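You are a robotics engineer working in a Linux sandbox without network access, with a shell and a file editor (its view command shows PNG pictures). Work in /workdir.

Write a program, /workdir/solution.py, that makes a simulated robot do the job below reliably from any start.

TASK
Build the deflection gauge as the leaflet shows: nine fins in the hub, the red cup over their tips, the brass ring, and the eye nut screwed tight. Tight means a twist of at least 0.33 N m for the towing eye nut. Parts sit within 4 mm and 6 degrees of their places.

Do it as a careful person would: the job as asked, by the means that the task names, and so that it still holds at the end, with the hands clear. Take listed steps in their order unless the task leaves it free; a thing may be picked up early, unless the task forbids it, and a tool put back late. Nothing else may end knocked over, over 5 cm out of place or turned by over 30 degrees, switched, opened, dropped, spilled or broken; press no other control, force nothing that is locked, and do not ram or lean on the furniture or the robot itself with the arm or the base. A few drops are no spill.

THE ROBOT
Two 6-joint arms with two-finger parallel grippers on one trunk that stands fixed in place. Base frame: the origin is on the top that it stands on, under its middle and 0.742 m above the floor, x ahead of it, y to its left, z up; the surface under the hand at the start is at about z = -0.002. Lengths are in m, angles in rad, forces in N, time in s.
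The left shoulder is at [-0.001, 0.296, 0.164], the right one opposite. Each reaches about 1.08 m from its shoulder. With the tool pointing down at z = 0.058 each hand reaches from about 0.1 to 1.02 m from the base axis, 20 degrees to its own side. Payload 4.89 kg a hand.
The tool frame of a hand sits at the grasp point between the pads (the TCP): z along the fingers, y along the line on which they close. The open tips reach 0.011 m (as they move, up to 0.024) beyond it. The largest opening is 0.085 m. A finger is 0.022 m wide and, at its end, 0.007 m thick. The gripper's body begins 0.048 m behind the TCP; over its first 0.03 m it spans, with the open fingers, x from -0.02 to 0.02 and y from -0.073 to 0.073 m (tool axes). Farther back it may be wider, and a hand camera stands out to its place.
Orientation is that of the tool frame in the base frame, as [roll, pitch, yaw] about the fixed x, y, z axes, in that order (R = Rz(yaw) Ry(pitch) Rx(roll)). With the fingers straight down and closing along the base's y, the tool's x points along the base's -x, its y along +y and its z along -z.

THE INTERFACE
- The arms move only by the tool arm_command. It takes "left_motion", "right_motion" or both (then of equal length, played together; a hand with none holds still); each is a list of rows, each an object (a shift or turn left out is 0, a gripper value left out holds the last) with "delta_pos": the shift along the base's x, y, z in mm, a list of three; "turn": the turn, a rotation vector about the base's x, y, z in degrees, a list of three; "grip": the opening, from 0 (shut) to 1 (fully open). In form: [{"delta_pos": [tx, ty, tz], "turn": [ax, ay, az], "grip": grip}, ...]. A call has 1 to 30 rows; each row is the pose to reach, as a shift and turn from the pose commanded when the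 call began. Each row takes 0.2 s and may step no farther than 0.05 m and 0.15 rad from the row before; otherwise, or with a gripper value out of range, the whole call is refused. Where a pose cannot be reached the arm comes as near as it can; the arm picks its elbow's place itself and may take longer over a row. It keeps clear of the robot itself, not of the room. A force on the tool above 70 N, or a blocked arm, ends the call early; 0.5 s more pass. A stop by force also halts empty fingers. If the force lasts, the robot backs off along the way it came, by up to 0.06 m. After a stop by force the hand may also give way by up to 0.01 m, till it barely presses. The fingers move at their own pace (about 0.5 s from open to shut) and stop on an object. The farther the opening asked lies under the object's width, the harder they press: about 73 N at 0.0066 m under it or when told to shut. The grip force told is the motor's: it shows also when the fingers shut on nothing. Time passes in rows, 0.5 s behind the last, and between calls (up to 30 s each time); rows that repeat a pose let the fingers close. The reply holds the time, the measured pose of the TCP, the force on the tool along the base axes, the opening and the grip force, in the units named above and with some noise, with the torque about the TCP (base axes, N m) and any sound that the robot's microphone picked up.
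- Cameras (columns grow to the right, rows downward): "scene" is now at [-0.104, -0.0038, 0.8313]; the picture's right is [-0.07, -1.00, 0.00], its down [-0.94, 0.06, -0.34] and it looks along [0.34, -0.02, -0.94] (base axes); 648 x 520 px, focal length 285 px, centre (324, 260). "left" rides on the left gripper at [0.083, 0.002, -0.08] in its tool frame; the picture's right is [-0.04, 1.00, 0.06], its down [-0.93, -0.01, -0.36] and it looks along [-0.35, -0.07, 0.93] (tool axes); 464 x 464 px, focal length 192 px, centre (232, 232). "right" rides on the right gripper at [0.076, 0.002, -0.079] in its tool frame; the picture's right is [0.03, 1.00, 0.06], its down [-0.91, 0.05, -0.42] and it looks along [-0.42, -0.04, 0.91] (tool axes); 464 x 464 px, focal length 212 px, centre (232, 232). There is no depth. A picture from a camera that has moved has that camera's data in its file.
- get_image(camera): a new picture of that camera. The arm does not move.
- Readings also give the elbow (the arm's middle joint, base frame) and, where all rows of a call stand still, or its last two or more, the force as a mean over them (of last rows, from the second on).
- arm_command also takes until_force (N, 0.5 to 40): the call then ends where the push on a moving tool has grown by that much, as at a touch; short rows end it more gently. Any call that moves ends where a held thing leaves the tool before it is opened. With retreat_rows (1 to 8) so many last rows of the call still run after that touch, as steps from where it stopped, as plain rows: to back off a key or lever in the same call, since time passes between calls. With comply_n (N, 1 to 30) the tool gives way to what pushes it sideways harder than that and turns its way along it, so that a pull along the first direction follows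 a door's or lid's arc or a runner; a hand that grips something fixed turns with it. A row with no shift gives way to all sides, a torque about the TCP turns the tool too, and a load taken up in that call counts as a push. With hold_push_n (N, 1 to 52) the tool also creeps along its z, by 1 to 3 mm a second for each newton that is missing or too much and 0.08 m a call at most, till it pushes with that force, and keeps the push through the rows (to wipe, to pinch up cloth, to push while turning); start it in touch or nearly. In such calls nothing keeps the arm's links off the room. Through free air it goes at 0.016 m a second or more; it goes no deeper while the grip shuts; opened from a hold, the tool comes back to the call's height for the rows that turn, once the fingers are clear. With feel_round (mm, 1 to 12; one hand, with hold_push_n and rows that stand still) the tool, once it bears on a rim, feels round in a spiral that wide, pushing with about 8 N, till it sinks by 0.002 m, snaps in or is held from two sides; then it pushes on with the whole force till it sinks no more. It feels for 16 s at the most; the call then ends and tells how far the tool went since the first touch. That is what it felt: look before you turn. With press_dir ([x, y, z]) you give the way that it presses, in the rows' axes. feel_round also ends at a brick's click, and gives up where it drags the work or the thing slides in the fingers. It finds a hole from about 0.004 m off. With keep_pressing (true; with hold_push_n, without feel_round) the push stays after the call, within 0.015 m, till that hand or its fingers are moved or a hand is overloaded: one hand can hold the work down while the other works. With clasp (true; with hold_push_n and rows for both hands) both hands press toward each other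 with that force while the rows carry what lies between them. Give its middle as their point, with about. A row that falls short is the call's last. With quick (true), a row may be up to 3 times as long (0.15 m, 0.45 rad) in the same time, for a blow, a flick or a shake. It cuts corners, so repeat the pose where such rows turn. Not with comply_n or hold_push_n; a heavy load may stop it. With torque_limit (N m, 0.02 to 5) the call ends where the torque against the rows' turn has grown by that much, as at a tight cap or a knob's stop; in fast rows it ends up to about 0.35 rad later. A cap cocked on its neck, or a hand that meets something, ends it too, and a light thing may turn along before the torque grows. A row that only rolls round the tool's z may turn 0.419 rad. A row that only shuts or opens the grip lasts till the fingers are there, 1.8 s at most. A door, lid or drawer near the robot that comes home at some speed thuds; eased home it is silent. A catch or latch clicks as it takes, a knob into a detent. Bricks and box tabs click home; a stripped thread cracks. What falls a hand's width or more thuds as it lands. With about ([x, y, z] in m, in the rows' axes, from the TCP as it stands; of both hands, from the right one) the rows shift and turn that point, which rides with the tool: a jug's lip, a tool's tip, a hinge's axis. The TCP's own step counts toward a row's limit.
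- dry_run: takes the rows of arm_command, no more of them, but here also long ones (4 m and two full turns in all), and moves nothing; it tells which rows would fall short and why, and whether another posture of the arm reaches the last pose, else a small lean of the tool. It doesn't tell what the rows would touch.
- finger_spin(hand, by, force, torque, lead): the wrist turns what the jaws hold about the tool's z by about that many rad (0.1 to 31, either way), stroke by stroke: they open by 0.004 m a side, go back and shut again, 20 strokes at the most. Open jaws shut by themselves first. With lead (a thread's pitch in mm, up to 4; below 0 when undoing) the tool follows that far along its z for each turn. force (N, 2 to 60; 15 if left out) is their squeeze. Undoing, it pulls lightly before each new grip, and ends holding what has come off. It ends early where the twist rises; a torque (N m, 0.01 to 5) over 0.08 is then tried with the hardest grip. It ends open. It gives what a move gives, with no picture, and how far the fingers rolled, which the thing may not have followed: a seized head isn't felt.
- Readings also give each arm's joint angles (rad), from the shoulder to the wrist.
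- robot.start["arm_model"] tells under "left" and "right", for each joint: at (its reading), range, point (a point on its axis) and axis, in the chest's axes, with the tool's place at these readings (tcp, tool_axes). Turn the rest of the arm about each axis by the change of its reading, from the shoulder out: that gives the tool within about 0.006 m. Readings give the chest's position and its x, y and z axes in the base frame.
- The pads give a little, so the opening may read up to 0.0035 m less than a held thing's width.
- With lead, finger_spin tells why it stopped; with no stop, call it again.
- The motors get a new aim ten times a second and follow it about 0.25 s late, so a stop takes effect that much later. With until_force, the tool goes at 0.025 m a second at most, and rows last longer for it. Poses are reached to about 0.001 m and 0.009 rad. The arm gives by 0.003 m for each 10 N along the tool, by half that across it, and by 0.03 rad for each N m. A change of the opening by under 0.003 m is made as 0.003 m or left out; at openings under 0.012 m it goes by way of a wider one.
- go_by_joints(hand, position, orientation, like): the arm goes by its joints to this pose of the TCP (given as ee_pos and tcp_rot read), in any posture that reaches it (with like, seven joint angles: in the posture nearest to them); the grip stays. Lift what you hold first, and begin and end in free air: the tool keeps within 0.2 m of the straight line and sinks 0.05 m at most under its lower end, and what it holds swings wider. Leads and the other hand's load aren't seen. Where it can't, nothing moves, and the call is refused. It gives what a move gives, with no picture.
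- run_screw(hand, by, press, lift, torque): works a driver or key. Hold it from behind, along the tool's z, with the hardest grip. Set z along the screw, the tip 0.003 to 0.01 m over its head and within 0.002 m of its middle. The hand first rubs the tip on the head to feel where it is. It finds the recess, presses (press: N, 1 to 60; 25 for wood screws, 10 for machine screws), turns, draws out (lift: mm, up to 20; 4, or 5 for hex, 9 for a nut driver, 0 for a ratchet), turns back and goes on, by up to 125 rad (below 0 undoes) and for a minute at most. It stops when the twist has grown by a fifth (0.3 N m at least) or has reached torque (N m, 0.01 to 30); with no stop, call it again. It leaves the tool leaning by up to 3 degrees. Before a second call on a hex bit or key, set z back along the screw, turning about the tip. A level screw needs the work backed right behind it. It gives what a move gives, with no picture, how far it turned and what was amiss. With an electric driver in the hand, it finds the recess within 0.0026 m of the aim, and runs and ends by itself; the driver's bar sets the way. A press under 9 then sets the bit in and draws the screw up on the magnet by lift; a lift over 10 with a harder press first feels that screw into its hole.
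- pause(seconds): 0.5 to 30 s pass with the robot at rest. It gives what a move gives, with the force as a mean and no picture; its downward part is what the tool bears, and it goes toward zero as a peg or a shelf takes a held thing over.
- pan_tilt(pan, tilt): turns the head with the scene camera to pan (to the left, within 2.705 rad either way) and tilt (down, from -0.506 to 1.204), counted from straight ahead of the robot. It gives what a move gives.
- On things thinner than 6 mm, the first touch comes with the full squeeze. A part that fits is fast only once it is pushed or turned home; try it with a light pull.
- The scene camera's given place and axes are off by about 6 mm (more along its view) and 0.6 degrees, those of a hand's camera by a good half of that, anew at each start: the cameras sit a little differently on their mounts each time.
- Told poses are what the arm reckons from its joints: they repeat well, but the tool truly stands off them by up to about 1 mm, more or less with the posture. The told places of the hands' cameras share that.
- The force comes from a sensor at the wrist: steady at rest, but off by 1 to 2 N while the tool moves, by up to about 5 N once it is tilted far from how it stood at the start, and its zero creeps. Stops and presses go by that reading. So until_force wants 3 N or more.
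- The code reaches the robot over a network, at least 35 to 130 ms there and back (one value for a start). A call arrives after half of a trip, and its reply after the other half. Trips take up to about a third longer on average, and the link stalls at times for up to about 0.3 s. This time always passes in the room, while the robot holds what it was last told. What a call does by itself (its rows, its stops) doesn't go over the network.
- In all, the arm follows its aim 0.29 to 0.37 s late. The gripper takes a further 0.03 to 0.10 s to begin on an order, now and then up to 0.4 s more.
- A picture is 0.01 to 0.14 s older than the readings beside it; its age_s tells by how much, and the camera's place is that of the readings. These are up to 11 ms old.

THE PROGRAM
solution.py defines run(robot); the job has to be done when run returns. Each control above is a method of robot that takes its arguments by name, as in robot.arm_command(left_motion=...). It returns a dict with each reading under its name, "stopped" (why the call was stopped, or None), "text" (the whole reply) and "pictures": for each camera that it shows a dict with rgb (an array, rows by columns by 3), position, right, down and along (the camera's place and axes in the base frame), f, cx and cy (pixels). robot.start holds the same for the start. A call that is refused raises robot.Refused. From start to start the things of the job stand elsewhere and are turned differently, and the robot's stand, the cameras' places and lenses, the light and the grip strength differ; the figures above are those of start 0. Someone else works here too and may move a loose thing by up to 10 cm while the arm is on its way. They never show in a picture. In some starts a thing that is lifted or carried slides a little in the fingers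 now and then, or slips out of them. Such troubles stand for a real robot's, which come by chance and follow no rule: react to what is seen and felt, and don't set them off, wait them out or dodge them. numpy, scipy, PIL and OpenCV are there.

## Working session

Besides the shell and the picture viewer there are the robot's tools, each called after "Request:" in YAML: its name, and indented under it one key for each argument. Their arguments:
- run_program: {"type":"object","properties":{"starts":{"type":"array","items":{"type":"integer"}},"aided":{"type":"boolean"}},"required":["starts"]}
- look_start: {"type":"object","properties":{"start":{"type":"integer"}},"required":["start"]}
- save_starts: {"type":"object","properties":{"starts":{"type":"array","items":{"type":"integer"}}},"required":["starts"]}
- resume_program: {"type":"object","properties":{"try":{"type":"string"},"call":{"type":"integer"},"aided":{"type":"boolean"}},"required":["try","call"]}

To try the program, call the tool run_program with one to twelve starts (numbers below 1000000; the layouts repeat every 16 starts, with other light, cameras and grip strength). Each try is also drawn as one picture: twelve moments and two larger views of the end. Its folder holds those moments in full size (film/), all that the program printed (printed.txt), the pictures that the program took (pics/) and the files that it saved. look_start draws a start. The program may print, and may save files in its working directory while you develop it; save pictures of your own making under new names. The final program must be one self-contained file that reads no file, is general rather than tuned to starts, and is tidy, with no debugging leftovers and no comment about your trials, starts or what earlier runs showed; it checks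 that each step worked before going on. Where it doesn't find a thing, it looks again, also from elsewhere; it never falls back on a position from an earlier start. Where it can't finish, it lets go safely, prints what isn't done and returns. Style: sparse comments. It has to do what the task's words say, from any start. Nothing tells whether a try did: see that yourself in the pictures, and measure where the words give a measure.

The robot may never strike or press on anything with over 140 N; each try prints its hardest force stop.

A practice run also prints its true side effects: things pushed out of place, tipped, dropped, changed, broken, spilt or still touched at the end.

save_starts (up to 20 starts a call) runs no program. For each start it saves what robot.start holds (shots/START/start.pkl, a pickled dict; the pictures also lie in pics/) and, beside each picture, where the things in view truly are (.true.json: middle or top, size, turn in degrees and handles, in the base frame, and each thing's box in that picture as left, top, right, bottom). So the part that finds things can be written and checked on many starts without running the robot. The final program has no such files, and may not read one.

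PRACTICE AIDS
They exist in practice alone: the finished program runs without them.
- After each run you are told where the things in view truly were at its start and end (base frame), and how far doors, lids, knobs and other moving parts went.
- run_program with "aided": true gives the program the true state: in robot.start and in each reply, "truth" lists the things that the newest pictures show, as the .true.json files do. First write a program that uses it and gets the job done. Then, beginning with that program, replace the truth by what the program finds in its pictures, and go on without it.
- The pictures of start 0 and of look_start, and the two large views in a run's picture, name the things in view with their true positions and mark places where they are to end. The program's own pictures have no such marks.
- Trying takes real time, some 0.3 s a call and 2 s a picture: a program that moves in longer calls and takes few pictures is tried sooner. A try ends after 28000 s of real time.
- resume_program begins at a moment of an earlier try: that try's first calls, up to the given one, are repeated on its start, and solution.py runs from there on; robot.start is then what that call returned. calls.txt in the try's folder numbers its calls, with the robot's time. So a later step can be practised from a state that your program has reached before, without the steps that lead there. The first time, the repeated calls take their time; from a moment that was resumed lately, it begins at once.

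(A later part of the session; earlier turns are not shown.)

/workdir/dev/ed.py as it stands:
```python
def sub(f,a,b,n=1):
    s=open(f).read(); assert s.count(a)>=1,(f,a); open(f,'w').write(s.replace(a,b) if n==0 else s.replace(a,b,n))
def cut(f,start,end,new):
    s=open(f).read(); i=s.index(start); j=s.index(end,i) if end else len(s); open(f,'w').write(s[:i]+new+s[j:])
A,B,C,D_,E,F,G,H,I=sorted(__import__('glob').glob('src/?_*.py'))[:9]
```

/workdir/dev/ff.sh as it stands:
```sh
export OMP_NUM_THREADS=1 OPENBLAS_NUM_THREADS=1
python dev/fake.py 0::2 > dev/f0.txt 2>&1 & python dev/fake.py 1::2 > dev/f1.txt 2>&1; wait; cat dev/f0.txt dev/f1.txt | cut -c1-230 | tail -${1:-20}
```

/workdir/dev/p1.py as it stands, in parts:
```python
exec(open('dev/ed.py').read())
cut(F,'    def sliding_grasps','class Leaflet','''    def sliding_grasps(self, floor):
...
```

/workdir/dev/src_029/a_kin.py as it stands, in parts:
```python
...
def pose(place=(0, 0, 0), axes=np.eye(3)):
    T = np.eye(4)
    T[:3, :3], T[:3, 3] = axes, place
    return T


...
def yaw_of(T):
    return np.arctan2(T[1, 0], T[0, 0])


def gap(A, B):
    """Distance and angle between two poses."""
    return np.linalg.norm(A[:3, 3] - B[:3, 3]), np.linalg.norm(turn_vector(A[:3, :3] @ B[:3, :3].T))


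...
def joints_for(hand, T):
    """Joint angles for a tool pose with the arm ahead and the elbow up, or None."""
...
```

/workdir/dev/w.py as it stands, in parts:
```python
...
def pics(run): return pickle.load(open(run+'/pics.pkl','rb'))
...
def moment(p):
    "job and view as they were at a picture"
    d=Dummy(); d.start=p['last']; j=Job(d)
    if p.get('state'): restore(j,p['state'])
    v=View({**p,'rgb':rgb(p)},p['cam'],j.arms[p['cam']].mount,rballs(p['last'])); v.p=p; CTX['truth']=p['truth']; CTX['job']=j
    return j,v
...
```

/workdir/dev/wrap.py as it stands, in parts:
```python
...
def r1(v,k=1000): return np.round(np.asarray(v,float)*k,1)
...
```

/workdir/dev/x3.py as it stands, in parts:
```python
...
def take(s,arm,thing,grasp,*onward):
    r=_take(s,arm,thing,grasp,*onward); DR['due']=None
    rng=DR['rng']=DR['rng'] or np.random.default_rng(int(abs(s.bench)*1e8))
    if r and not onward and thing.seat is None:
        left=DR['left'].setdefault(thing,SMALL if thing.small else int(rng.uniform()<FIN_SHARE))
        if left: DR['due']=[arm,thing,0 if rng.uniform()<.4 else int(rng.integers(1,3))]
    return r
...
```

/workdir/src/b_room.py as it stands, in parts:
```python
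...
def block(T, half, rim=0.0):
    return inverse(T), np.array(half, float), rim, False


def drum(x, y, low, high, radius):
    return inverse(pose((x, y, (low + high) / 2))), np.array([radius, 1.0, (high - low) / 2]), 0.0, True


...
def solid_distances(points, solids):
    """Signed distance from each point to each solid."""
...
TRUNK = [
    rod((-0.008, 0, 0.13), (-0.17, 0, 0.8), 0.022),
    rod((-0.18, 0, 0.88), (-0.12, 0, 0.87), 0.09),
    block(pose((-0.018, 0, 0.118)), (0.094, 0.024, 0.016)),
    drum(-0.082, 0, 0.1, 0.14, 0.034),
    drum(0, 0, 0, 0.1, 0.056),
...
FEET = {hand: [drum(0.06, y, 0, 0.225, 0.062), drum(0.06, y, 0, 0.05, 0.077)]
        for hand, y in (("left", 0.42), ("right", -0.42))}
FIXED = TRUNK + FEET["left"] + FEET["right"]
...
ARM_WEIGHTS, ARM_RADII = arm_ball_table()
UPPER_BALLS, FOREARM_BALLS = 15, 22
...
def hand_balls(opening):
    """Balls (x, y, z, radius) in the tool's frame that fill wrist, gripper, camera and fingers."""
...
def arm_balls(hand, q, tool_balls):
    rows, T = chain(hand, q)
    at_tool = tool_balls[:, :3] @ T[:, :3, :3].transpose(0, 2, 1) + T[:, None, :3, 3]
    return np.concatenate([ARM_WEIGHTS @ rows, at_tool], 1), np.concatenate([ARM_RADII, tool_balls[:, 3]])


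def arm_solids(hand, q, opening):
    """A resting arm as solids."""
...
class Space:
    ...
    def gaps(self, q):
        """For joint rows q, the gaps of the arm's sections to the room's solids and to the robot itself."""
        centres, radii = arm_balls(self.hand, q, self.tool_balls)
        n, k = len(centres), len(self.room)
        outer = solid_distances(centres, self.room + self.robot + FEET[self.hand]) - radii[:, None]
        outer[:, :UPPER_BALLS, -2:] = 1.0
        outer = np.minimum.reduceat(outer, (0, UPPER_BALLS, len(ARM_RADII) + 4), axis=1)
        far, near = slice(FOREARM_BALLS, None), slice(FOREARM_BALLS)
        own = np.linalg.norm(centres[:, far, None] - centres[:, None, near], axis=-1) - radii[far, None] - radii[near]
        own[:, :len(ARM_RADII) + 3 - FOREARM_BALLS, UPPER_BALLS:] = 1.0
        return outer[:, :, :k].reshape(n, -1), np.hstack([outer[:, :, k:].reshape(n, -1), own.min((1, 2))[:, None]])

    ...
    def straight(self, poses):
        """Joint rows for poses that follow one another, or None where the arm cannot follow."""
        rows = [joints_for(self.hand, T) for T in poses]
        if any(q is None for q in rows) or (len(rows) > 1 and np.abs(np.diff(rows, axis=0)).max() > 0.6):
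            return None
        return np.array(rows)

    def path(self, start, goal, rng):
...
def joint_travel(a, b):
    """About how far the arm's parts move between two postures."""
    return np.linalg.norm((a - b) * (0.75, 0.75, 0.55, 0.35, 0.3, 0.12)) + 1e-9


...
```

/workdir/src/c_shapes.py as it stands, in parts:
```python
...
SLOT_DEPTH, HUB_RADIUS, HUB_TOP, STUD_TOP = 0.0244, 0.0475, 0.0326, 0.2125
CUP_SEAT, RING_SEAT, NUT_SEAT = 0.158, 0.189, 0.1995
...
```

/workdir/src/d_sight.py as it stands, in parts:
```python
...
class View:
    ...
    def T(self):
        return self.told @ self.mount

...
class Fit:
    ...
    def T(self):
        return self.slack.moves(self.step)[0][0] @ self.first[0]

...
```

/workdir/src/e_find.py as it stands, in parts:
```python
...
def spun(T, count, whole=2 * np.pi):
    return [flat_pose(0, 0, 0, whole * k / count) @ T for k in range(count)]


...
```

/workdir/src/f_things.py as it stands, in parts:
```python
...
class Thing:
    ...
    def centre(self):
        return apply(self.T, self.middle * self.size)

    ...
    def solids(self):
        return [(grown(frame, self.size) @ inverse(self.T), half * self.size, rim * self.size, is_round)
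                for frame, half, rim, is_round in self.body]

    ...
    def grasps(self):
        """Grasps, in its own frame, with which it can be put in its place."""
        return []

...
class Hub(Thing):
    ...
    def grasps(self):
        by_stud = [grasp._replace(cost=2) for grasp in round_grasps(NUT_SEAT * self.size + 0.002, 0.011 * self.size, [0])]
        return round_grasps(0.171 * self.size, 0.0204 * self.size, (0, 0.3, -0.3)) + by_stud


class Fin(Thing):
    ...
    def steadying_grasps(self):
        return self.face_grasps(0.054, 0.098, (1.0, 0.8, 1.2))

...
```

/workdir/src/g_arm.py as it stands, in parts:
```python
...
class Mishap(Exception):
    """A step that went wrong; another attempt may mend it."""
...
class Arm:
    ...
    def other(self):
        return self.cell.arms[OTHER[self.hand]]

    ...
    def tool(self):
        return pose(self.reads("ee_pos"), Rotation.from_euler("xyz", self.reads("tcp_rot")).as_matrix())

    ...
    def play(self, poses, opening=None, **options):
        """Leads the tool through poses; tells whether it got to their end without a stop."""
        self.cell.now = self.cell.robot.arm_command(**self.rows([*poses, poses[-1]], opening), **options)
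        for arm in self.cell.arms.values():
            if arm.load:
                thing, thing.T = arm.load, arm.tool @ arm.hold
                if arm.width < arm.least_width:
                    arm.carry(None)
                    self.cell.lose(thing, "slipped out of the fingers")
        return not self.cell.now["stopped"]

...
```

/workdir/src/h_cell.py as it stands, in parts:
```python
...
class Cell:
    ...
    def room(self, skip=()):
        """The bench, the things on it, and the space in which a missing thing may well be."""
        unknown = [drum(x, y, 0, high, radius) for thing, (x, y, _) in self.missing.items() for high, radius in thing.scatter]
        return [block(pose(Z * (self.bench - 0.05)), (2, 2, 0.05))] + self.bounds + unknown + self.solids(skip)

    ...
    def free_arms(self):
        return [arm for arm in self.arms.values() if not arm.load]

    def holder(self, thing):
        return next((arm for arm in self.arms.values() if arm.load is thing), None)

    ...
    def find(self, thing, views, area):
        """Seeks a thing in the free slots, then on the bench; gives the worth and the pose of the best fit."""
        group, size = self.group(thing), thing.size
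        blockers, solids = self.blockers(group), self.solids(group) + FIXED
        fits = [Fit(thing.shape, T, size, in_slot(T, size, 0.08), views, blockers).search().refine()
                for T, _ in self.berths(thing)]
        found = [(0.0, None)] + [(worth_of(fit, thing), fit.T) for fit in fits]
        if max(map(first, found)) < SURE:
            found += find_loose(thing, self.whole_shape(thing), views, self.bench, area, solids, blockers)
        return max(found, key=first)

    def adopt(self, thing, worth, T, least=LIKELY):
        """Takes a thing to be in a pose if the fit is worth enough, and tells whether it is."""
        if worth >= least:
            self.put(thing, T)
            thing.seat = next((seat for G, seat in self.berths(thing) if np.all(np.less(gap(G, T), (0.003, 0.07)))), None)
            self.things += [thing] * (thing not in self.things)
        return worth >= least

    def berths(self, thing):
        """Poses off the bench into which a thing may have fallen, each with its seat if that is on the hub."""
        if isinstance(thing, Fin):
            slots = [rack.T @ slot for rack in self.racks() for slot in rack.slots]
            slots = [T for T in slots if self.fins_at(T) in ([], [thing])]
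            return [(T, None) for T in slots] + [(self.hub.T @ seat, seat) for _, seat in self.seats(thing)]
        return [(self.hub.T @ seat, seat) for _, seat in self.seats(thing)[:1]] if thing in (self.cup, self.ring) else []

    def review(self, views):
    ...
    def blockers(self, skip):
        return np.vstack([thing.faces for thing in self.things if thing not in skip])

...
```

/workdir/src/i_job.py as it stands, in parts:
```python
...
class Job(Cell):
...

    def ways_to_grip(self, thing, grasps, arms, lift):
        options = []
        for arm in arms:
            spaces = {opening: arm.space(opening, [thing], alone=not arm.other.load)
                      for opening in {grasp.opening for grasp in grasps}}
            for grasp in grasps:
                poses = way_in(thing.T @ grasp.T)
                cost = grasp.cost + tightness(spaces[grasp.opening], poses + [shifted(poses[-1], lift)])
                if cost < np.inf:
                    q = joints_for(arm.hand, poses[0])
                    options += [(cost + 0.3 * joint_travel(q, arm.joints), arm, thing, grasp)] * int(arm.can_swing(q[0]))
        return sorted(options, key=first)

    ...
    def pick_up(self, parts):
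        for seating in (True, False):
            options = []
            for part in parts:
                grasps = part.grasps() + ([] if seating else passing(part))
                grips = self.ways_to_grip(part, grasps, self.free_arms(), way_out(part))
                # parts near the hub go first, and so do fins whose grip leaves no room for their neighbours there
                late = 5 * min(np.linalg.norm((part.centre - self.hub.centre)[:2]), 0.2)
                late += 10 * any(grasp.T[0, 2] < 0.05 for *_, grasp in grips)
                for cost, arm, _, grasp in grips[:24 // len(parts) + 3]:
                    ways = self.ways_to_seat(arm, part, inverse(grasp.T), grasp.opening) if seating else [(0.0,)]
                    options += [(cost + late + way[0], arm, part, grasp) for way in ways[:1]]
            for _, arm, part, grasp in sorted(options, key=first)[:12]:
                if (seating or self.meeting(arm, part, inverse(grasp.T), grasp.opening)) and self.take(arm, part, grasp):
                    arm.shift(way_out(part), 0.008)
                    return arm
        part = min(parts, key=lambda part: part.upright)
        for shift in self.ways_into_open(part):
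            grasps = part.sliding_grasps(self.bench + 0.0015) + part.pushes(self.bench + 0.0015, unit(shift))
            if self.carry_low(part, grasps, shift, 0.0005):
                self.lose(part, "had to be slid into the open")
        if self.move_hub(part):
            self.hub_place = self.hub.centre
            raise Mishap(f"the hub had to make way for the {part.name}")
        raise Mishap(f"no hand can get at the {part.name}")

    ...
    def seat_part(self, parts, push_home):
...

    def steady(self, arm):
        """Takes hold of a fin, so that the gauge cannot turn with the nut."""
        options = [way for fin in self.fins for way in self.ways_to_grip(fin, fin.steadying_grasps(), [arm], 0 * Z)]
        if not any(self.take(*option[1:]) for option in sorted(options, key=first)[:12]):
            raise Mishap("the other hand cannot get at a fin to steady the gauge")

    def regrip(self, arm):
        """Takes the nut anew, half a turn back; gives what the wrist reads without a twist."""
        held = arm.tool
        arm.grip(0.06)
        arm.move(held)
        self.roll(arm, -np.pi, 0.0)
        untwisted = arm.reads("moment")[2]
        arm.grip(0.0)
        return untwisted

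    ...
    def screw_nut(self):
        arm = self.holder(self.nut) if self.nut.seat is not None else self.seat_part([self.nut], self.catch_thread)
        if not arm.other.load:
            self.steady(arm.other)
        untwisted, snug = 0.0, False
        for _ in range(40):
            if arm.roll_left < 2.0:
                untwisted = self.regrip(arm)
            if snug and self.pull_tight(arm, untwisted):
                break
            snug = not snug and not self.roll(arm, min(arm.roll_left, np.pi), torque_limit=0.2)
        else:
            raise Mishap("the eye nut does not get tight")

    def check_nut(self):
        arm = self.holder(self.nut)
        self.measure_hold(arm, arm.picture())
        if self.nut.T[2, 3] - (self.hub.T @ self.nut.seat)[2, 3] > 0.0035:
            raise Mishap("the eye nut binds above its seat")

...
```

```bash
cd /workdir && for s in 58 59 61; do echo == $s; sed -n '/STEP drop brass/,/STEP tight/p' runs/032_start$s/log.txt | grep -v " look " | cut -c1-200 | head -32; done
```

```text
== 58
 298  651.9 STEP drop brass ring [ 0.1557 -0.1498  0.1735]
Trouble: INJECT 298
 299  651.9    NOTE heard: thud
Trouble: the brass ring slipped out of the fingers.
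 312  675.8   find brass ring worth 0.81 pic 58 [ 0.1337 -0.1362 -0.0013] TRUE-own [-0.7  0.2  0.3] tilt 0/0
 318  688.9   find brass ring worth 0.85 pic 60 [ 0.1333 -0.1365 -0.0009] TRUE-own [-0.3  0.5 -0.1] tilt 0/0
 322  703.7   sight brass ring True worth 0.83 pic 61 score 0.72 n 106 [-0.  -0.  -0.1] [0. 0. 0.] TRUE-own [-0.3  0.6 -0. ] tilt 0/0
 324  705.7    NOTE the left forearm leant on something, up to 71 N | stopped in row 11 (left hand): the arm was blocked (forearm on something outside); the commanded pose is now the measured one
 325  709.0    NOTE the left forearm leant on something, up to 13 N
Trouble: the brass ring was missed by the fingers.
 337  729.9   find brass ring worth 0.78 pic 64 [ 0.1333 -0.1361 -0.0013] TRUE-own [-0.3  0.1  0.3] tilt 0/0
 344  745.5   find brass ring worth 0.85 pic 66 [ 0.1332 -0.1363 -0.0012] TRUE-own [-0.2  0.3  0.2] tilt 0/0
 348  754.9   sight brass ring True worth 0.89 pic 67 score 0.78 n 105 [ 0.1  0.1 -0.1] [0. 0. 0.] TRUE-own [-0.3  0.2  0.4] tilt 0/0
 350  756.9    NOTE the left forearm leant on something, up to 78 N | stopped in row 11 (left hand): the arm was blocked (forearm on something outside); the commanded pose is now the measured one
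 351  759.9    NOTE the left forearm leant on something, up to 14 N
Trouble: the brass ring was missed by the fingers.
 364  784.0   find brass ring worth 0.84 pic 70 [ 0.1336 -0.1361 -0.0015] TRUE-own [-0.6  0.1  0.5] tilt 0/0
 370  803.5   find brass ring worth 0.80 pic 72 [ 0.1334 -0.1362 -0.0014] TRUE-own [-0.4  0.2  0.4] tilt 0/0
 373  812.6   sight brass ring True worth 0.84 pic 73 score 0.73 n 105 [-0.2 -0.2 -0.1] [0. 0. 0.] TRUE-own [-0.2  0.4  0.4] tilt 0/0
 375  814.6    NOTE the left forearm leant on something, up to 76 N | stopped in row 10 (left hand): the arm was blocked (forearm on something outside); the commanded pose is now the measured one
 376  817.5    NOTE the left forearm leant on something, up to 13 N
Trouble: the brass ring was missed by the fingers.
 389  845.1   find brass ring worth 0.84 pic 76 [ 0.1336 -0.1361 -0.0014] TRUE-own [-0.6  0.1  0.4] tilt 0/0
 395  865.4   find brass ring worth 0.81 pic 78 [ 0.1332 -0.1362 -0.0013] TRUE-own [-0.2  0.2  0.3] tilt 0/0
 398  880.0   sight brass ring True worth 0.83 pic 79 score 0.73 n 106 [ 0.1 -0.1 -0.1] [ 0.  0. -0.] TRUE-own [-0.3  0.3  0.3] tilt 0/0
 400  882.1    NOTE the left forearm leant on something, up to 72 N | stopped in row 10 (left hand): the arm was blocked (forearm on something outside); the commanded pose is now the measured one
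 401  885.1    NOTE the left forearm leant on something, up to 12 N
Trouble: the brass ring was missed by the fingers.
 414  910.6   find brass ring worth 0.83 pic 82 [ 0.1335 -0.1363 -0.0013] TRUE-own [-0.5  0.3  0.3] tilt 0/0
 420  929.5   find brass ring worth 0.78 pic 84 [ 0.1333 -0.1363 -0.001 ] TRUE-own [-0.3  0.3 -0. ] tilt 0/0
 423  944.3   sight brass ring True worth 0.84 pic 85 score 0.74 n 106 [ 0.4  0.2 -0. ] [ 0.  0. -0.] TRUE-own [-0.7  0.1  0. ] tilt 0/0
 425  946.5    NOTE the left forearm leant on something, up to 56 N
== 59
 357  739.3 STEP drop brass ring [ 0.0555 -0.1607  0.0509]
Trouble: INJECT 357
Trouble: the brass ring slipped out of the fingers.
 367  755.7    DRY left hand would fall short: row 25, 26 (row 25: the arm would meet the other arm; short by 0.036 m and 1.361 rad; another posture of the arm reaches the last pose)
 370  760.6   find brass ring worth 0.75 pic 70 [ 0.0512 -0.1519  0.0009] TRUE-own [ 0.8 -0.1  0.1] tilt 0/0
 376  775.5   find brass ring worth 0.78 pic 72 [ 0.0512 -0.1518  0.0011] TRUE-own [ 0.8 -0.2 -0.1] tilt 0/0
 380  789.1   sight brass ring True worth 0.72 pic 73 score 0.70 n 87 [0.4 0.4 0. ] [ 0.  0. -0.] TRUE-own [ 0.4 -0.6 -0.1] tilt 0/0
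Trouble: the brass ring was missed by the fingers.
 394  812.5   find brass ring worth 0.80 pic 76 [-0.0005 -0.0879  0.0009] TRUE-own [ 0.5 -0.1  0.1] tilt 0/0
 401  827.9   find brass ring worth 0.76 pic 78 [-0.0003 -0.0878  0.0009] TRUE-own [ 0.3 -0.2  0.1] tilt 0/0
 406  845.6   sight brass ring True worth 0.72 pic 79 score 0.66 n 94 [-0.2  0.2 -0.1] [0. 0. 0.] TRUE-own [ 0.4 -0.4  0.3] tilt 0/0
 409  852.4  take left brass ring True cost 0.90 [-0.0003 -0.0876  0.0007] w 34.0/34.1 F [ 0.1  0.1 -0.6] 61.0
 414  861.3   sight hub True worth 0.42 pic 80 score 0.44 n 10 [-0.3  0.8 -0. ] [-0.   0.  -0.2] TRUE-own [ 0.2 -0.1  0.9] tilt 0/0
 414  861.3   slid pic 80 score 0.61 n 74 [ 0.1  0.1 -2.4] [-0.5 -0.  -0. ] TRUE-own [ 0.  -0.6  1. ] tilt 0/0
 414  861.3   trim left pic 80 score 0.48 n 72 [-0.1  0.1 -0.1] [0. 0. 0.] TRUE-own [ 0.1 -0.7  1.1] tilt 0/0
 416  870.9   lower 0.3 stop True F [-0.   0.1  1.1] M [-0.6 -2.1 -1. ]
 419  875.1   sight brass ring True worth 0.80 pic 81 score 0.75 n 91 [0.5 0.4 0.1] [0. 0. 0.] TRUE-own [-0.2 -0.4  0.3] tilt 0/0
 419  875.1 STEP tightening the eye nut cpu 156
== 61
 428  920.1 STEP drop brass ring [0.1794 0.2858 0.0512]
Trouble: INJECT 428
Trouble: the brass ring slipped out of the fingers.
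 440  939.8   find brass ring worth 0.85 pic 90 [0.1792 0.2855 0.0009] TRUE-own [-0.2 -0.5  0.1] tilt 0/0
 447  954.8   find brass ring worth 0.89 pic 92 [0.1793 0.2854 0.0009] TRUE-own [-0.3 -0.4  0.1] tilt 0/0
 451  965.7   sight brass ring True worth 0.83 pic 93 score 0.69 n 102 [-0.2 -0.1  0.1] [ 0.  0. -0.] TRUE-own [-0.1 -0.2  0. ] tilt 0/0
Trouble: the brass ring was missed by the fingers.
 466  994.7   find brass ring worth 0.92 pic 96 [0.239  0.2935 0.0008] TRUE-own [0.  0.5 0.2] tilt 0/0
 472 1005.9   find brass ring worth 0.89 pic 98 [0.239  0.2937 0.001 ] TRUE-own [0.  0.3 0. ] tilt 0/0
 475 1013.3   sight brass ring True worth 0.90 pic 99 score 0.75 n 104 [ 0.1 -0.1 -0.1] [0. 0. 0.] TRUE-own [-0.   0.3  0.1] tilt 0/0
 478 1020.6  take right brass ring True cost 0.00 [0.239  0.2938 0.0009] w 33.3/33.2 F [-0.3 -0.6  2.4] 60.7
 485 1030.2   sight hub True worth 0.59 pic 100 score 0.49 n 29 [-0.1  0.5 -0.4] [-0.  -0.   0.2] TRUE-own [ 0.5 -0.3 -1.2] tilt 0/0
 485 1030.2   slid pic 100 score 0.62 n 99 [ 0.8 -0.3 -1.5] [-0.  -1.9  0. ] TRUE-own [-0.5 -0.1 -0.4] tilt 0/0
 485 1030.2   trim right pic 100 score 0.56 n 99 [-0.3 -0.2 -0.2] [-0. -0.  0.] TRUE-own [-0.2  0.1 -0.3] tilt 0/0
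 487 1039.4   lower -0.7 stop True F [ 0.2 -0.9  1. ] M [  0.5 -11.2   2. ]
 490 1044.0   sight brass ring True worth 0.76 pic 101 score 0.66 n 89 [-0.  -0.3 -0.1] [ 0.  0. -0.] TRUE-own [ 0.5 -0.1 -0.3] tilt 0/0
 490 1044.0 STEP tightening the eye nut cpu 215
```

```bash
cd /workdir && cat > dev/t9.py <<'EOF'
exec(open('dev/w.py').read())
print=__builtins__.print
def near(j,hand,q,k=4):
    a=j.arms[hand]; c,r=arm_balls(hand,q,hand_balls(a.width)); out=[]
    S=[('trunk%d'%i,s) for i,s in enumerate(TRUNK)]+[(t.name,s) for t in j.things for s in t.solids()]+[('other%d'%i,s) for i,s in enumerate(arm_solids(a.other.hand,a.other.joints,a.other.width))]+[('foot',s) for s in FEET[a.other.hand]]+[('bound',s) for s in j.bounds]
    d=solid_distances(c[0],[s for _,s in S])-r[:,None]; d=d[:len(ARM_RADII)+4]
    for i in np.argsort(d.min(0))[:k]: b=d[:,i].argmin(); out.append('%s ball %d %.0f at %s'%(S[i][0],b,d[b,i]*1000,r1(c[0,b]).astype(int)))
    return out
if __name__=='__main__':
    P=pics('runs/032_start58'); j,v=moment(P[61]); a=j.arms['left']; print(a.tool,a.joints)
    for dz in (0,.025,.05,.07): print(dz,near(j,'left',joints_for('left',a.tool@pose(Z*dz))))
    print([(t.name,t.T[:3,3],yaw_of(t.T),t.size) for t in j.things if t.name in('leaflet','hub')],[x for x in P[61]['truth'] if 'leaf' in x['name']])
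    P=pics('runs/032_start69')
    for k,h in((112,'right'),(122,'left')):
        j,v=moment(P[k]); print(near(j,h,j.arms[h].joints))
    print([(t.name,t.T[:3,3],yaw_of(t.T),t.size) for t in j.things if t.name in('leaflet','hub')],[x for p in P for x in p['truth'] if 'leaf' in x['name']][0])
EOF
python dev/t9.py; ls runs/032_start58/film; grep -B2 -A1 "leant on" runs/022_start24/log.txt runs/025_start25/log.txt -h | cut -c1-170 | head -50
```

```text
[[-0.966  -0.2586 -0.0015  0.1332]
 [-0.2586  0.966  -0.0021 -0.1367]
 [ 0.002  -0.0016 -1.      0.0886]
 [ 0.      0.      0.      1.    ]] [1.199 0.318 1.902 2.222 1.569 1.459]
0 ['trunk0 ball 25 76 at [ 89 -24 330]', 'hub ball 23 79 at [194  -5 330]', 'red cup ball 31 84 at [ 133 -136  233]', 'fin ball 31 85 at [ 133 -136  233]']
0.025 ['hub ball 23 54 at [194  -5 305]', 'fin ball 31 68 at [ 133 -136  208]', 'fin ball 31 70 at [ 133 -136  208]', 'trunk0 ball 25 71 at [ 89 -24 305]']
0.05 ['hub ball 23 29 at [194  -5 280]', 'hub ball 23 47 at [194  -5 280]', 'fin ball 31 51 at [ 133 -136  183]', 'fin ball 31 51 at [ 133 -136  183]']
0.07 ['hub ball 23 9 at [193  -5 260]', 'hub ball 23 27 at [193  -5 260]', 'red cup ball 23 33 at [193  -5 260]', 'fin ball 31 38 at [ 133 -136  163]']
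[('hub', array([ 0.1904, -0.0086, -0.0072]), np.float64(0.16004815546897536), np.float64(1.002170948822966)), ('leaflet', array([ 0.4647, -0.0611, -0.0064]), np.float64(3.0613938618390932), np.float64(1.012235866770209))] [{'name': 'leaflet', 'centre': [0.464, -0.061, 0.13], 'size': [0.429, 0.197, 0.271], 'yaw': -95.0, 'tilt': 0, 'foot_top_z': [-0.006, 0.265]}]
['hub ball 23 27 at [207   4 265]', 'brass ring ball 23 36 at [207   4 265]', 'hub ball 23 42 at [207   4 265]', 'red cup ball 23 46 at [207   4 265]']
['other2 ball 28 18 at [130 -31 374]', 'other5 ball 19 19 at [180 165 394]', 'other1 ball 28 24 at [130 -31 374]', 'other4 ball 19 32 at [180 165 394]']
[('hub', array([ 0.1903,  0.0305, -0.003 ]), np.float64(0.45471571871767924), np.float64(0.9436711070809123)), ('leaflet', array([ 0.4002,  0.074 , -0.0022]), np.float64(-3.0657774810774936), np.float64(1.0045192093091255))] {'name': 'leaflet', 'centre': [0.4, 0.074, 0.133], 'size': [0.427, 0.196, 0.27], 'yaw': -86.0, 'tilt': 0, 'foot_top_z': [-0.002, 0.268]}
00_0s.png
01_52s.png
02_98s.png
03_157s.png
04_233s.png
05_373s.png
06_517s.png
07_751s.png
08_880s.png
09_1089s.png
10_1275s.png
11_1543s.png
 315  621.9   sight hub True worth 0.66 pic 56 score 0.57 n 34 [-0.1  0.3 -0. ] [ 0.   0.  -0.3] TRUE-own [ 0.3 -0.6 -0.8] tilt 0/0
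 315  621.9   slid pic 56 score 0.63 n 98 [-1.5  1.1 -2.1] [ 1.6  2.7 -0. ] TRUE-own [ 0.1 -0.5  1. ] tilt 0/0
 318  626.0    NOTE the left wrist leant on something, up to 88 N | hardest press of base, trunk or arm so far: 68 N | stops so far: 1 | stopped in row 7 (left hand): the
Trouble: the left arm was held up on its way.
 320  627.9    NOTE the left wrist leant on something, up to 9 N | hardest press of base, trunk or arm so far: 68 N | stops so far: 1
 321  629.4   sight hub True worth 0.65 pic 57 score 0.64 n 33 [-0.1 -0.1 -0.1] [0.  0.  0.1] TRUE-own [ 0.4 -0.4 -0.8] tilt 0/0
 321  629.4   slid pic 57 score 0.62 n 100 [-1.6  1.1 -2.4] [ 1.5  2.6 -0. ] TRUE-own [-0.4  0.1  0.9] tilt 0/0
 323  629.4    NOTE the left wrist leant on something, up to 42 N | hardest press of base, trunk or arm so far: 68 N | stops so far: 2 | stopped in row 3 (left hand): the
Trouble: the left arm was held up on its way.
 325  631.2    NOTE the left wrist leant on something, up to 23 N | hardest press of base, trunk or arm so far: 68 N | stops so far: 2
 326  632.8   sight hub True worth 0.65 pic 58 score 0.61 n 34 [0.  0.  0.1] [ 0.   0.  -0.1] TRUE-own [ 0.4 -0.5 -0.8] tilt 0/0
 326  632.8   slid pic 58 score 0.62 n 99 [-1.5  1.1 -2.2] [ 1.5  2.5 -0. ] TRUE-own [-0.4  0.2  0.9] tilt 0/0
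 328  632.8    NOTE the left wrist leant on something, up to 58 N | hardest press of base, trunk or arm so far: 68 N | stops so far: 3 | stopped in row 2 (left hand): the
Trouble: the left arm was held up on its way.
 330  634.4    NOTE the left wrist leant on something, up to 4 N | hardest press of base, trunk or arm so far: 68 N | stops so far: 3
 331  636.0   sight hub True worth 0.66 pic 59 score 0.61 n 34 [0. 0. 0.] [ 0.   0.  -0.1] TRUE-own [ 0.4 -0.5 -0.9] tilt 0/0
 331  636.0   slid pic 59 score 0.63 n 98 [-1.5  1.1 -2.3] [ 1.6  2.7 -0. ] TRUE-own [ 0.1 -0.5  0.9] tilt 0/0
 333  636.0    NOTE the left wrist leant on something, up to 32 N | hardest press of base, trunk or arm so far: 68 N | stops so far: 4 | stopped in row 2 (left hand): the
Trouble: the left arm was held up on its way.
 335  637.6    NOTE the left wrist leant on something, up to 7 N | hardest press of base, trunk or arm so far: 68 N | stops so far: 4
 336  639.2   sight hub True worth 0.66 pic 60 score 0.60 n 34 [ 0.2  0.1 -0. ] [ 0.  0. -0.] TRUE-own [ 0.2 -0.6 -0.9] tilt 0/0
 336  639.2   slid pic 60 score 0.65 n 98 [-1.5  1.1 -2.2] [ 1.6  2.7 -0. ] TRUE-own [ 0.1 -0.5  0.9] tilt 0/0
 338  639.2    NOTE the left wrist leant on something, up to 45 N | hardest press of base, trunk or arm so far: 68 N | stops so far: 5 | stopped in row 3 (left hand): the
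Trouble: the left arm was held up on its way.
--
 341  643.2   sight hub True worth 0.66 pic 61 score 0.61 n 34 [-0.1 -0.1  0. ] [0. 0. 0.] TRUE-own [ 0.4 -0.5 -0.9] tilt 0/0
 341  643.2   slid pic 61 score 0.63 n 99 [-1.4  1.1 -2.2] [ 1.6  2.7 -0. ] TRUE-own [ 0.1 -0.5  0.9] tilt 0/0
 343  643.2    NOTE the left wrist leant on something, up to 72 N | hardest press of base, trunk or arm so far: 68 N | stops so far: 6 | stopped in row 5 (left hand): the
Trouble: the left arm was held up on its way.
--
 360  714.3    DRY left hand would fall short: row 9, 10, 11, 12, 13, 14, 15, 16 (row 9: the arm would meet the other arm; short by 0.009 m and 0.035 rad; no clear postur
 360  714.3  take left eye nut False cost 0.75 [ 0.1483 -0.3093  0.0066] w 46.7/26.7 F [-0.6 -0.1  0.1] 0.3
 366  729.1    NOTE the left forearm leant on something, up to 76 N | hardest press of base, trunk or arm so far: 75 N | stops so far: 1 | stopped in row 14 (left hand): 
 367  733.2    NOTE hardest press of base, trunk or arm so far: 75 N | stops so far: 1
--
 406  801.9    NOTE hardest press of base, trunk or arm so far: 75 N | stops so far: 1
 407  804.3    NOTE hardest press of base, trunk or arm so far: 75 N | stops so far: 1
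 408  807.1    NOTE the left forearm leant on something, up to 78 N | hardest press of base, trunk or arm so far: 76 N | stops so far: 2 | stopped in row 14 (left hand): 
 409  811.2    NOTE hardest press of base, trunk or arm so far: 76 N | stops so far: 2
--
 518 1021.1    NOTE hardest press of base, trunk or arm so far: 76 N | stops so far: 2
 519 1023.5    NOTE hardest press of base, trunk or arm so far: 76 N | stops so far: 2
 520 1026.2    NOTE the left forearm leant on something, up to 77 N | hardest press of base, trunk or arm so far: 76 N | stops so far: 3 | stopped in row 14 (left hand): 
 521 1030.3    NOTE hardest press of base, trunk or arm so far: 76 N | stops so far: 3
```

```bash
cd /workdir && grep -n -A8 "^ 360  714.3  take" runs/025_start25/log.txt | cut -c1-260 | head -14; grep -B6 "^ 408  807.1" runs/025_start25/log.txt | cut -c1-200;  cat > /tmp/t.py <<'EOF'
exec(open('dev/t9.py').read().replace('__main__','x'))
P=pics('runs/025_start25')
for k,p in enumerate(P):
    if p['n'] in range(362,367) or p['n'] in range(404,409):
        j,v=moment(p); a=j.arms['left']; print(p['n'],a.tool[:3,3],a.tool[:3,2],a.joints)
        for dz in (0.05,.07): print(dz,near(j,'left',joints_for('left',a.tool@pose(Z*dz))))
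EOF
python /tmp/t.py; python -c "
import cv2
a=cv2.imread('runs/032_start58/film/08_880s.png'); print(a.shape); cv2.imwrite('dev/a.png',cv2.resize(a[100:400,150:550],None,fx=2.5,fy=2.5,interpolation=cv2.INTER_CUBIC))"
```

```text
9: 360  714.3  take left eye nut False cost 0.75 [ 0.1483 -0.3093  0.0066] w 46.7/26.7 F [-0.6 -0.1  0.1] 0.3
10- 366  729.1    NOTE the left forearm leant on something, up to 76 N | hardest press of base, trunk or arm so far: 75 N | stops so far: 1 | stopped in row 14 (left hand): the arm was blocked (forearm on something outside); the commanded pose is now th
11- 367  733.2    NOTE hardest press of base, trunk or arm so far: 75 N | stops so far: 1
12-Trouble: the eye nut had to be drawn into the open.
13- 369  735.6    NOTE hardest press of base, trunk or arm so far: 75 N | stops so far: 1
14- 371  738.5    NOTE hardest press of base, trunk or arm so far: 75 N | stops so far: 1
15- 372  741.0   look left [ 0.2207 -0.1912  0.2723]
16- 374  741.0    NOTE hardest press of base, trunk or arm so far: 75 N | stops so far: 1
17- 375  745.4    NOTE hardest press of base, trunk or arm so far: 75 N | stops so far: 1
 402  791.8    DRY left hand would fall short: row 4, 5, 6, 7, 8, 9, 10 (row 4: the arm would meet the other arm; short by 0.025 m and 0.017 rad; no clear posture reaches the last pose from here)
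 402  791.8  take left eye nut False cost 0.75 [ 0.1488 -0.3094  0.0063] w 40.7/26.7 F [-1.   0.  -0.5] 0.0
 404  791.8    NOTE hardest press of base, trunk or arm so far: 75 N | stops so far: 1
 405  799.9    NOTE hardest press of base, trunk or arm so far: 75 N | stops so far: 1
 406  801.9    NOTE hardest press of base, trunk or arm so far: 75 N | stops so far: 1
 407  804.3    NOTE hardest press of base, trunk or arm so far: 75 N | stops so far: 1
 408  807.1    NOTE the left forearm leant on something, up to 78 N | hardest press of base, trunk or arm so far: 76 N | stops so far: 2 | stopped in row 14 (left hand): the arm was blocked (forearm o
(400, 640, 3)
```

View /workdir/dev/a.png

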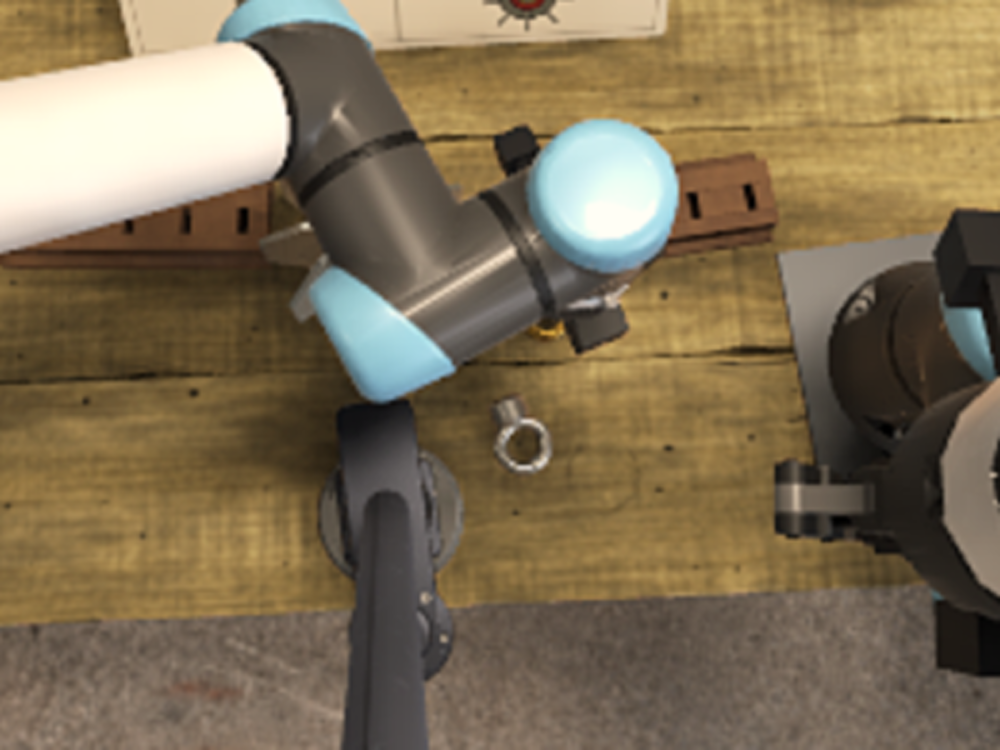

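```bash
cd /workdir && python - <<'EOF'
exec(open('dev/ed.py').read())
sub(B,'''        outer[:, :UPPER_BALLS, -2:] = 1.0
''','''        outer[:, :UPPER_BALLS, -2:] = 1.0
        outer[:, UPPER_BALLS:len(ARM_RADII) + 1, :k] -= 0.015  # the housings have corners that stand out of the balls
''')
sub(B,'''            return None
        return np.array(rows)
''','''            return None
        return None if any(joint_travel(q, shunned) < 0.03 for q in rows for shunned in self.blocked) else np.array(rows)
''')
sub(G,'''        for arm in self.cell.arms.values():
            if arm.load:
                thing''','''        if "blocked" in (self.cell.now["stopped"] or ""):
            self.blocked.append(self.joints)
        for arm in self.cell.arms.values():
            if arm.load:
                thing''')
sub(H,'''        return [block(pose(Z * (self.bench - 0.05))''','''        if self.nut in self.missing:
            unknown.append(drum(*self.hub.centre[:2], 0, 0.28, 0.03))
        return [block(pose(Z * (self.bench - 0.05))''')
sub(H,'self.blockers(group), self.solids(group) + FIXED','self.blockers(group), self.solids(group) + FIXED + self.bounds')
sub(H,'''        return [(self.hub.T @ seat, seat) for _, seat in self.seats(thing)[:1]] if thing in (self.cup, self.ring) else []
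''','''        if thing is self.nut:
            seats = [T for sunk in (0.001, 0.004) for T in spun(pose(Z * (STUD_TOP * thing.size - sunk)), 16, np.pi)]
            return [(self.hub.T @ seat, seat) for seat in seats if self.ring.seat is not None]
        return [(self.hub.T @ seat, seat) for _, seat in self.seats(thing)[:1]] if thing.small else []
''')
sub(H,'np.less(gap(G, T), (0.003, 0.07))','np.less(gap(G, T), (0.003, 0.07 + 0.1 * thing.small))')
cut(I,'    def steady(self, arm):','    def regrip(','''    def take_seated(self, arms, choices):
        """Takes hold of a part on the hub; choices are parts, each with its grasps."""
        options = [way for part, grasps in choices for way in self.ways_to_grip(part, grasps, arms, 0 * Z)]
        if not any(self.take(*option[1:]) for option in sorted(options, key=first)[:12]):
            raise Mishap(f"no free hand can get at the {choices[0][0].name} on the hub")

''')
sub(I,'''        arm = self.holder(self.nut) if self.nut.seat is not None else self.seat_part([self.nut], self.catch_thread)
        if not arm.other.load:
            self.steady(arm.other)
''','''        if self.nut.seat is None:
            self.seat_part([self.nut], self.catch_thread)
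        if not self.holder(self.nut):
            self.take_seated(self.free_arms(), [(self.nut, self.nut.grasps())])
        arm = self.holder(self.nut)
        if not arm.other.load:  # the gauge must not turn with the nut
            self.take_seated([arm.other], [(fin, fin.steadying_grasps()) for fin in self.fins])
''')
sub(I,'''    def take_seated(self, arms, choices):''','''    def take_seated(self, choices):''')
sub(I,'self.ways_to_grip(part, grasps, arms, 0 * Z)]','self.ways_to_grip(part, grasps, 0 * Z)]')
sub(I,'self.take_seated(self.free_arms(), [','self.take_seated([')
sub(I,'self.take_seated([arm.other], [','self.take_seated([')
sub(I,'''    def ways_to_grip(self, thing, grasps, arms, lift):
        options = []
        for arm in arms:''','''    def ways_to_grip(self, thing, grasps, lift):
        options = []
        for arm in self.free_arms():''')
sub(I,'grasps, self.free_arms(), ','grasps, ',0)
sub(I,'self.nut.T[2, 3] - (self.hub.T @ self.nut.seat)[2, 3] > 0.0035','(self.nut.T - self.hub.T)[2, 3] > NUT_SEAT * self.nut.size + 0.0035')
EOF
grep -n "ways_to_grip" src/*.py; bash dev/ff.sh
```

```text
src/i_job.py:63:    def ways_to_grip(self, thing, grasps, lift):
src/i_job.py:157:                grips = self.ways_to_grip(part, grasps, way_out(part))
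src/i_job.py:192:        for _, arm, _, grasp in self.ways_to_grip(thing, grasps, 0 * Z)[:50]:
src/i_job.py:333:        options = [way for part, grasps in choices for way in self.ways_to_grip(part, grasps, 0 * Z)]
0 [0.188 0.033] [0.188 0.033] |L|L0.2|L0.2|L0.2|L0.2|L0.2|L0.5|R0.2|R0.2|R|L|R-0.2LR0.4||| sim 442 calls 190 cpu 13
18 [0.193 0.017] [0.193 0.017] |L|L0.2|L0.2|L0.2|L0.2|L0.2|R0.2|R0.2|R0.2|R0.4|L|L-0.2RL||| sim 434 calls 185 cpu 12
4 [0.13  0.126] [0.21 0.1 ] |R|R0.2|L0.2|L0.5|L0.2|R0.5|R0.2|R1.6|RFAIL fin 9: the hub had to make way for the fin sim 226 calls 105 cpu 9
6 [0.208 0.123] [0.208 0.123] |L|L0.2|R0.7|R0.2|R0.2|R0.2|R|L0.5|L0.2|L0.4|L0.4|R-0.2LR||| sim 426 calls 185 cpu 12
8 [ 0.114 -0.026] [0.18 0.06] R|R|R0.2|L0.2|R0.2|R0.2|R0.2|R0.2|R0.2|R|L0.4|R|L-0.2RL0.4||| sim 450 calls 196 cpu 13
10 [ 0.128 -0.007] [ 0.19 -0.01] L|L|L0.2|L0.7|L0.5|L0.2|L0.2|L0.2|R0.7|R0.2|R0.4|L|L0.8RL||| sim 444 calls 194 cpu 13
13 [0.214 0.123] [0.2  0.11] L|R0.8|R1.1|R0.2|R0.2|R0.5|R|R0.5|R0.2|R|R|R|R-0.2LR||| sim 390 calls 178 cpu 10
15 [0.133 0.015] [0.18 0.02] L|L|L0.2|L0.2|L0.2|L|R0.5|R0.2|R0.2|R0.2|R0.4|L|L0.0RL||| sim 414 calls 192 cpu 14
1 [0.158 0.007] [0.19 0.01] L|L|L0.7|L0.7|L0.2|L0.7|L|R0.2|R0.2|R0.2|R|L|L0.2RL||| sim 437 calls 199 cpu 12
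3 [0.148 0.101] [0.148 0.101] |R|R0.2|R0.2|R0.2|L0.2|L0.5|L0.2|L0.2|R0.5|R|L|L-0.2RFAIL tightening the eye nut: no free hand can get at the fin on the hub sim 364 calls 166 cpu 12
5 [ 0.126 -0.011] [0.19 0.03] L|L|L0.2|L0.2|L0.2|L0.2|L0.5|L0.2|L0.2|R|R|R0.4|LRL0.4||| sim 448 calls 198 cpu 12
7 [0.092 0.191] [0.15 0.11] L|L|L0.7|L0.7|R0.7|R0.7|L0.2|L0.2|L0.7|L2.3|R|R|R-0.2LR||| sim 451 calls 194 cpu 11
9 [ 0.112 -0.002] [ 0.18 -0.06] L|L|L0.5|L0.2|L0.2|R0.2|R0.2|L0.2|L0.2|L0.5|R|R|L0.2RL||| sim 430 calls 190 cpu 13
11 [0.148 0.043] [0.18 0.04] L|L|L0.2|L0.2|L0.2|L0.2|L0.2|R0.2|R0.2|R0.5|L|L0.4|R0.1LR||| sim 399 calls 188 cpu 13
14 [0.184 0.006] [0.19 0.01] L|L|L0.2|L0.2|L0.5|L0.2|L0.2|R0.2|R0.2|R0.2|R|L|R-0.2LR||| sim 433 calls 193 cpu 13
```

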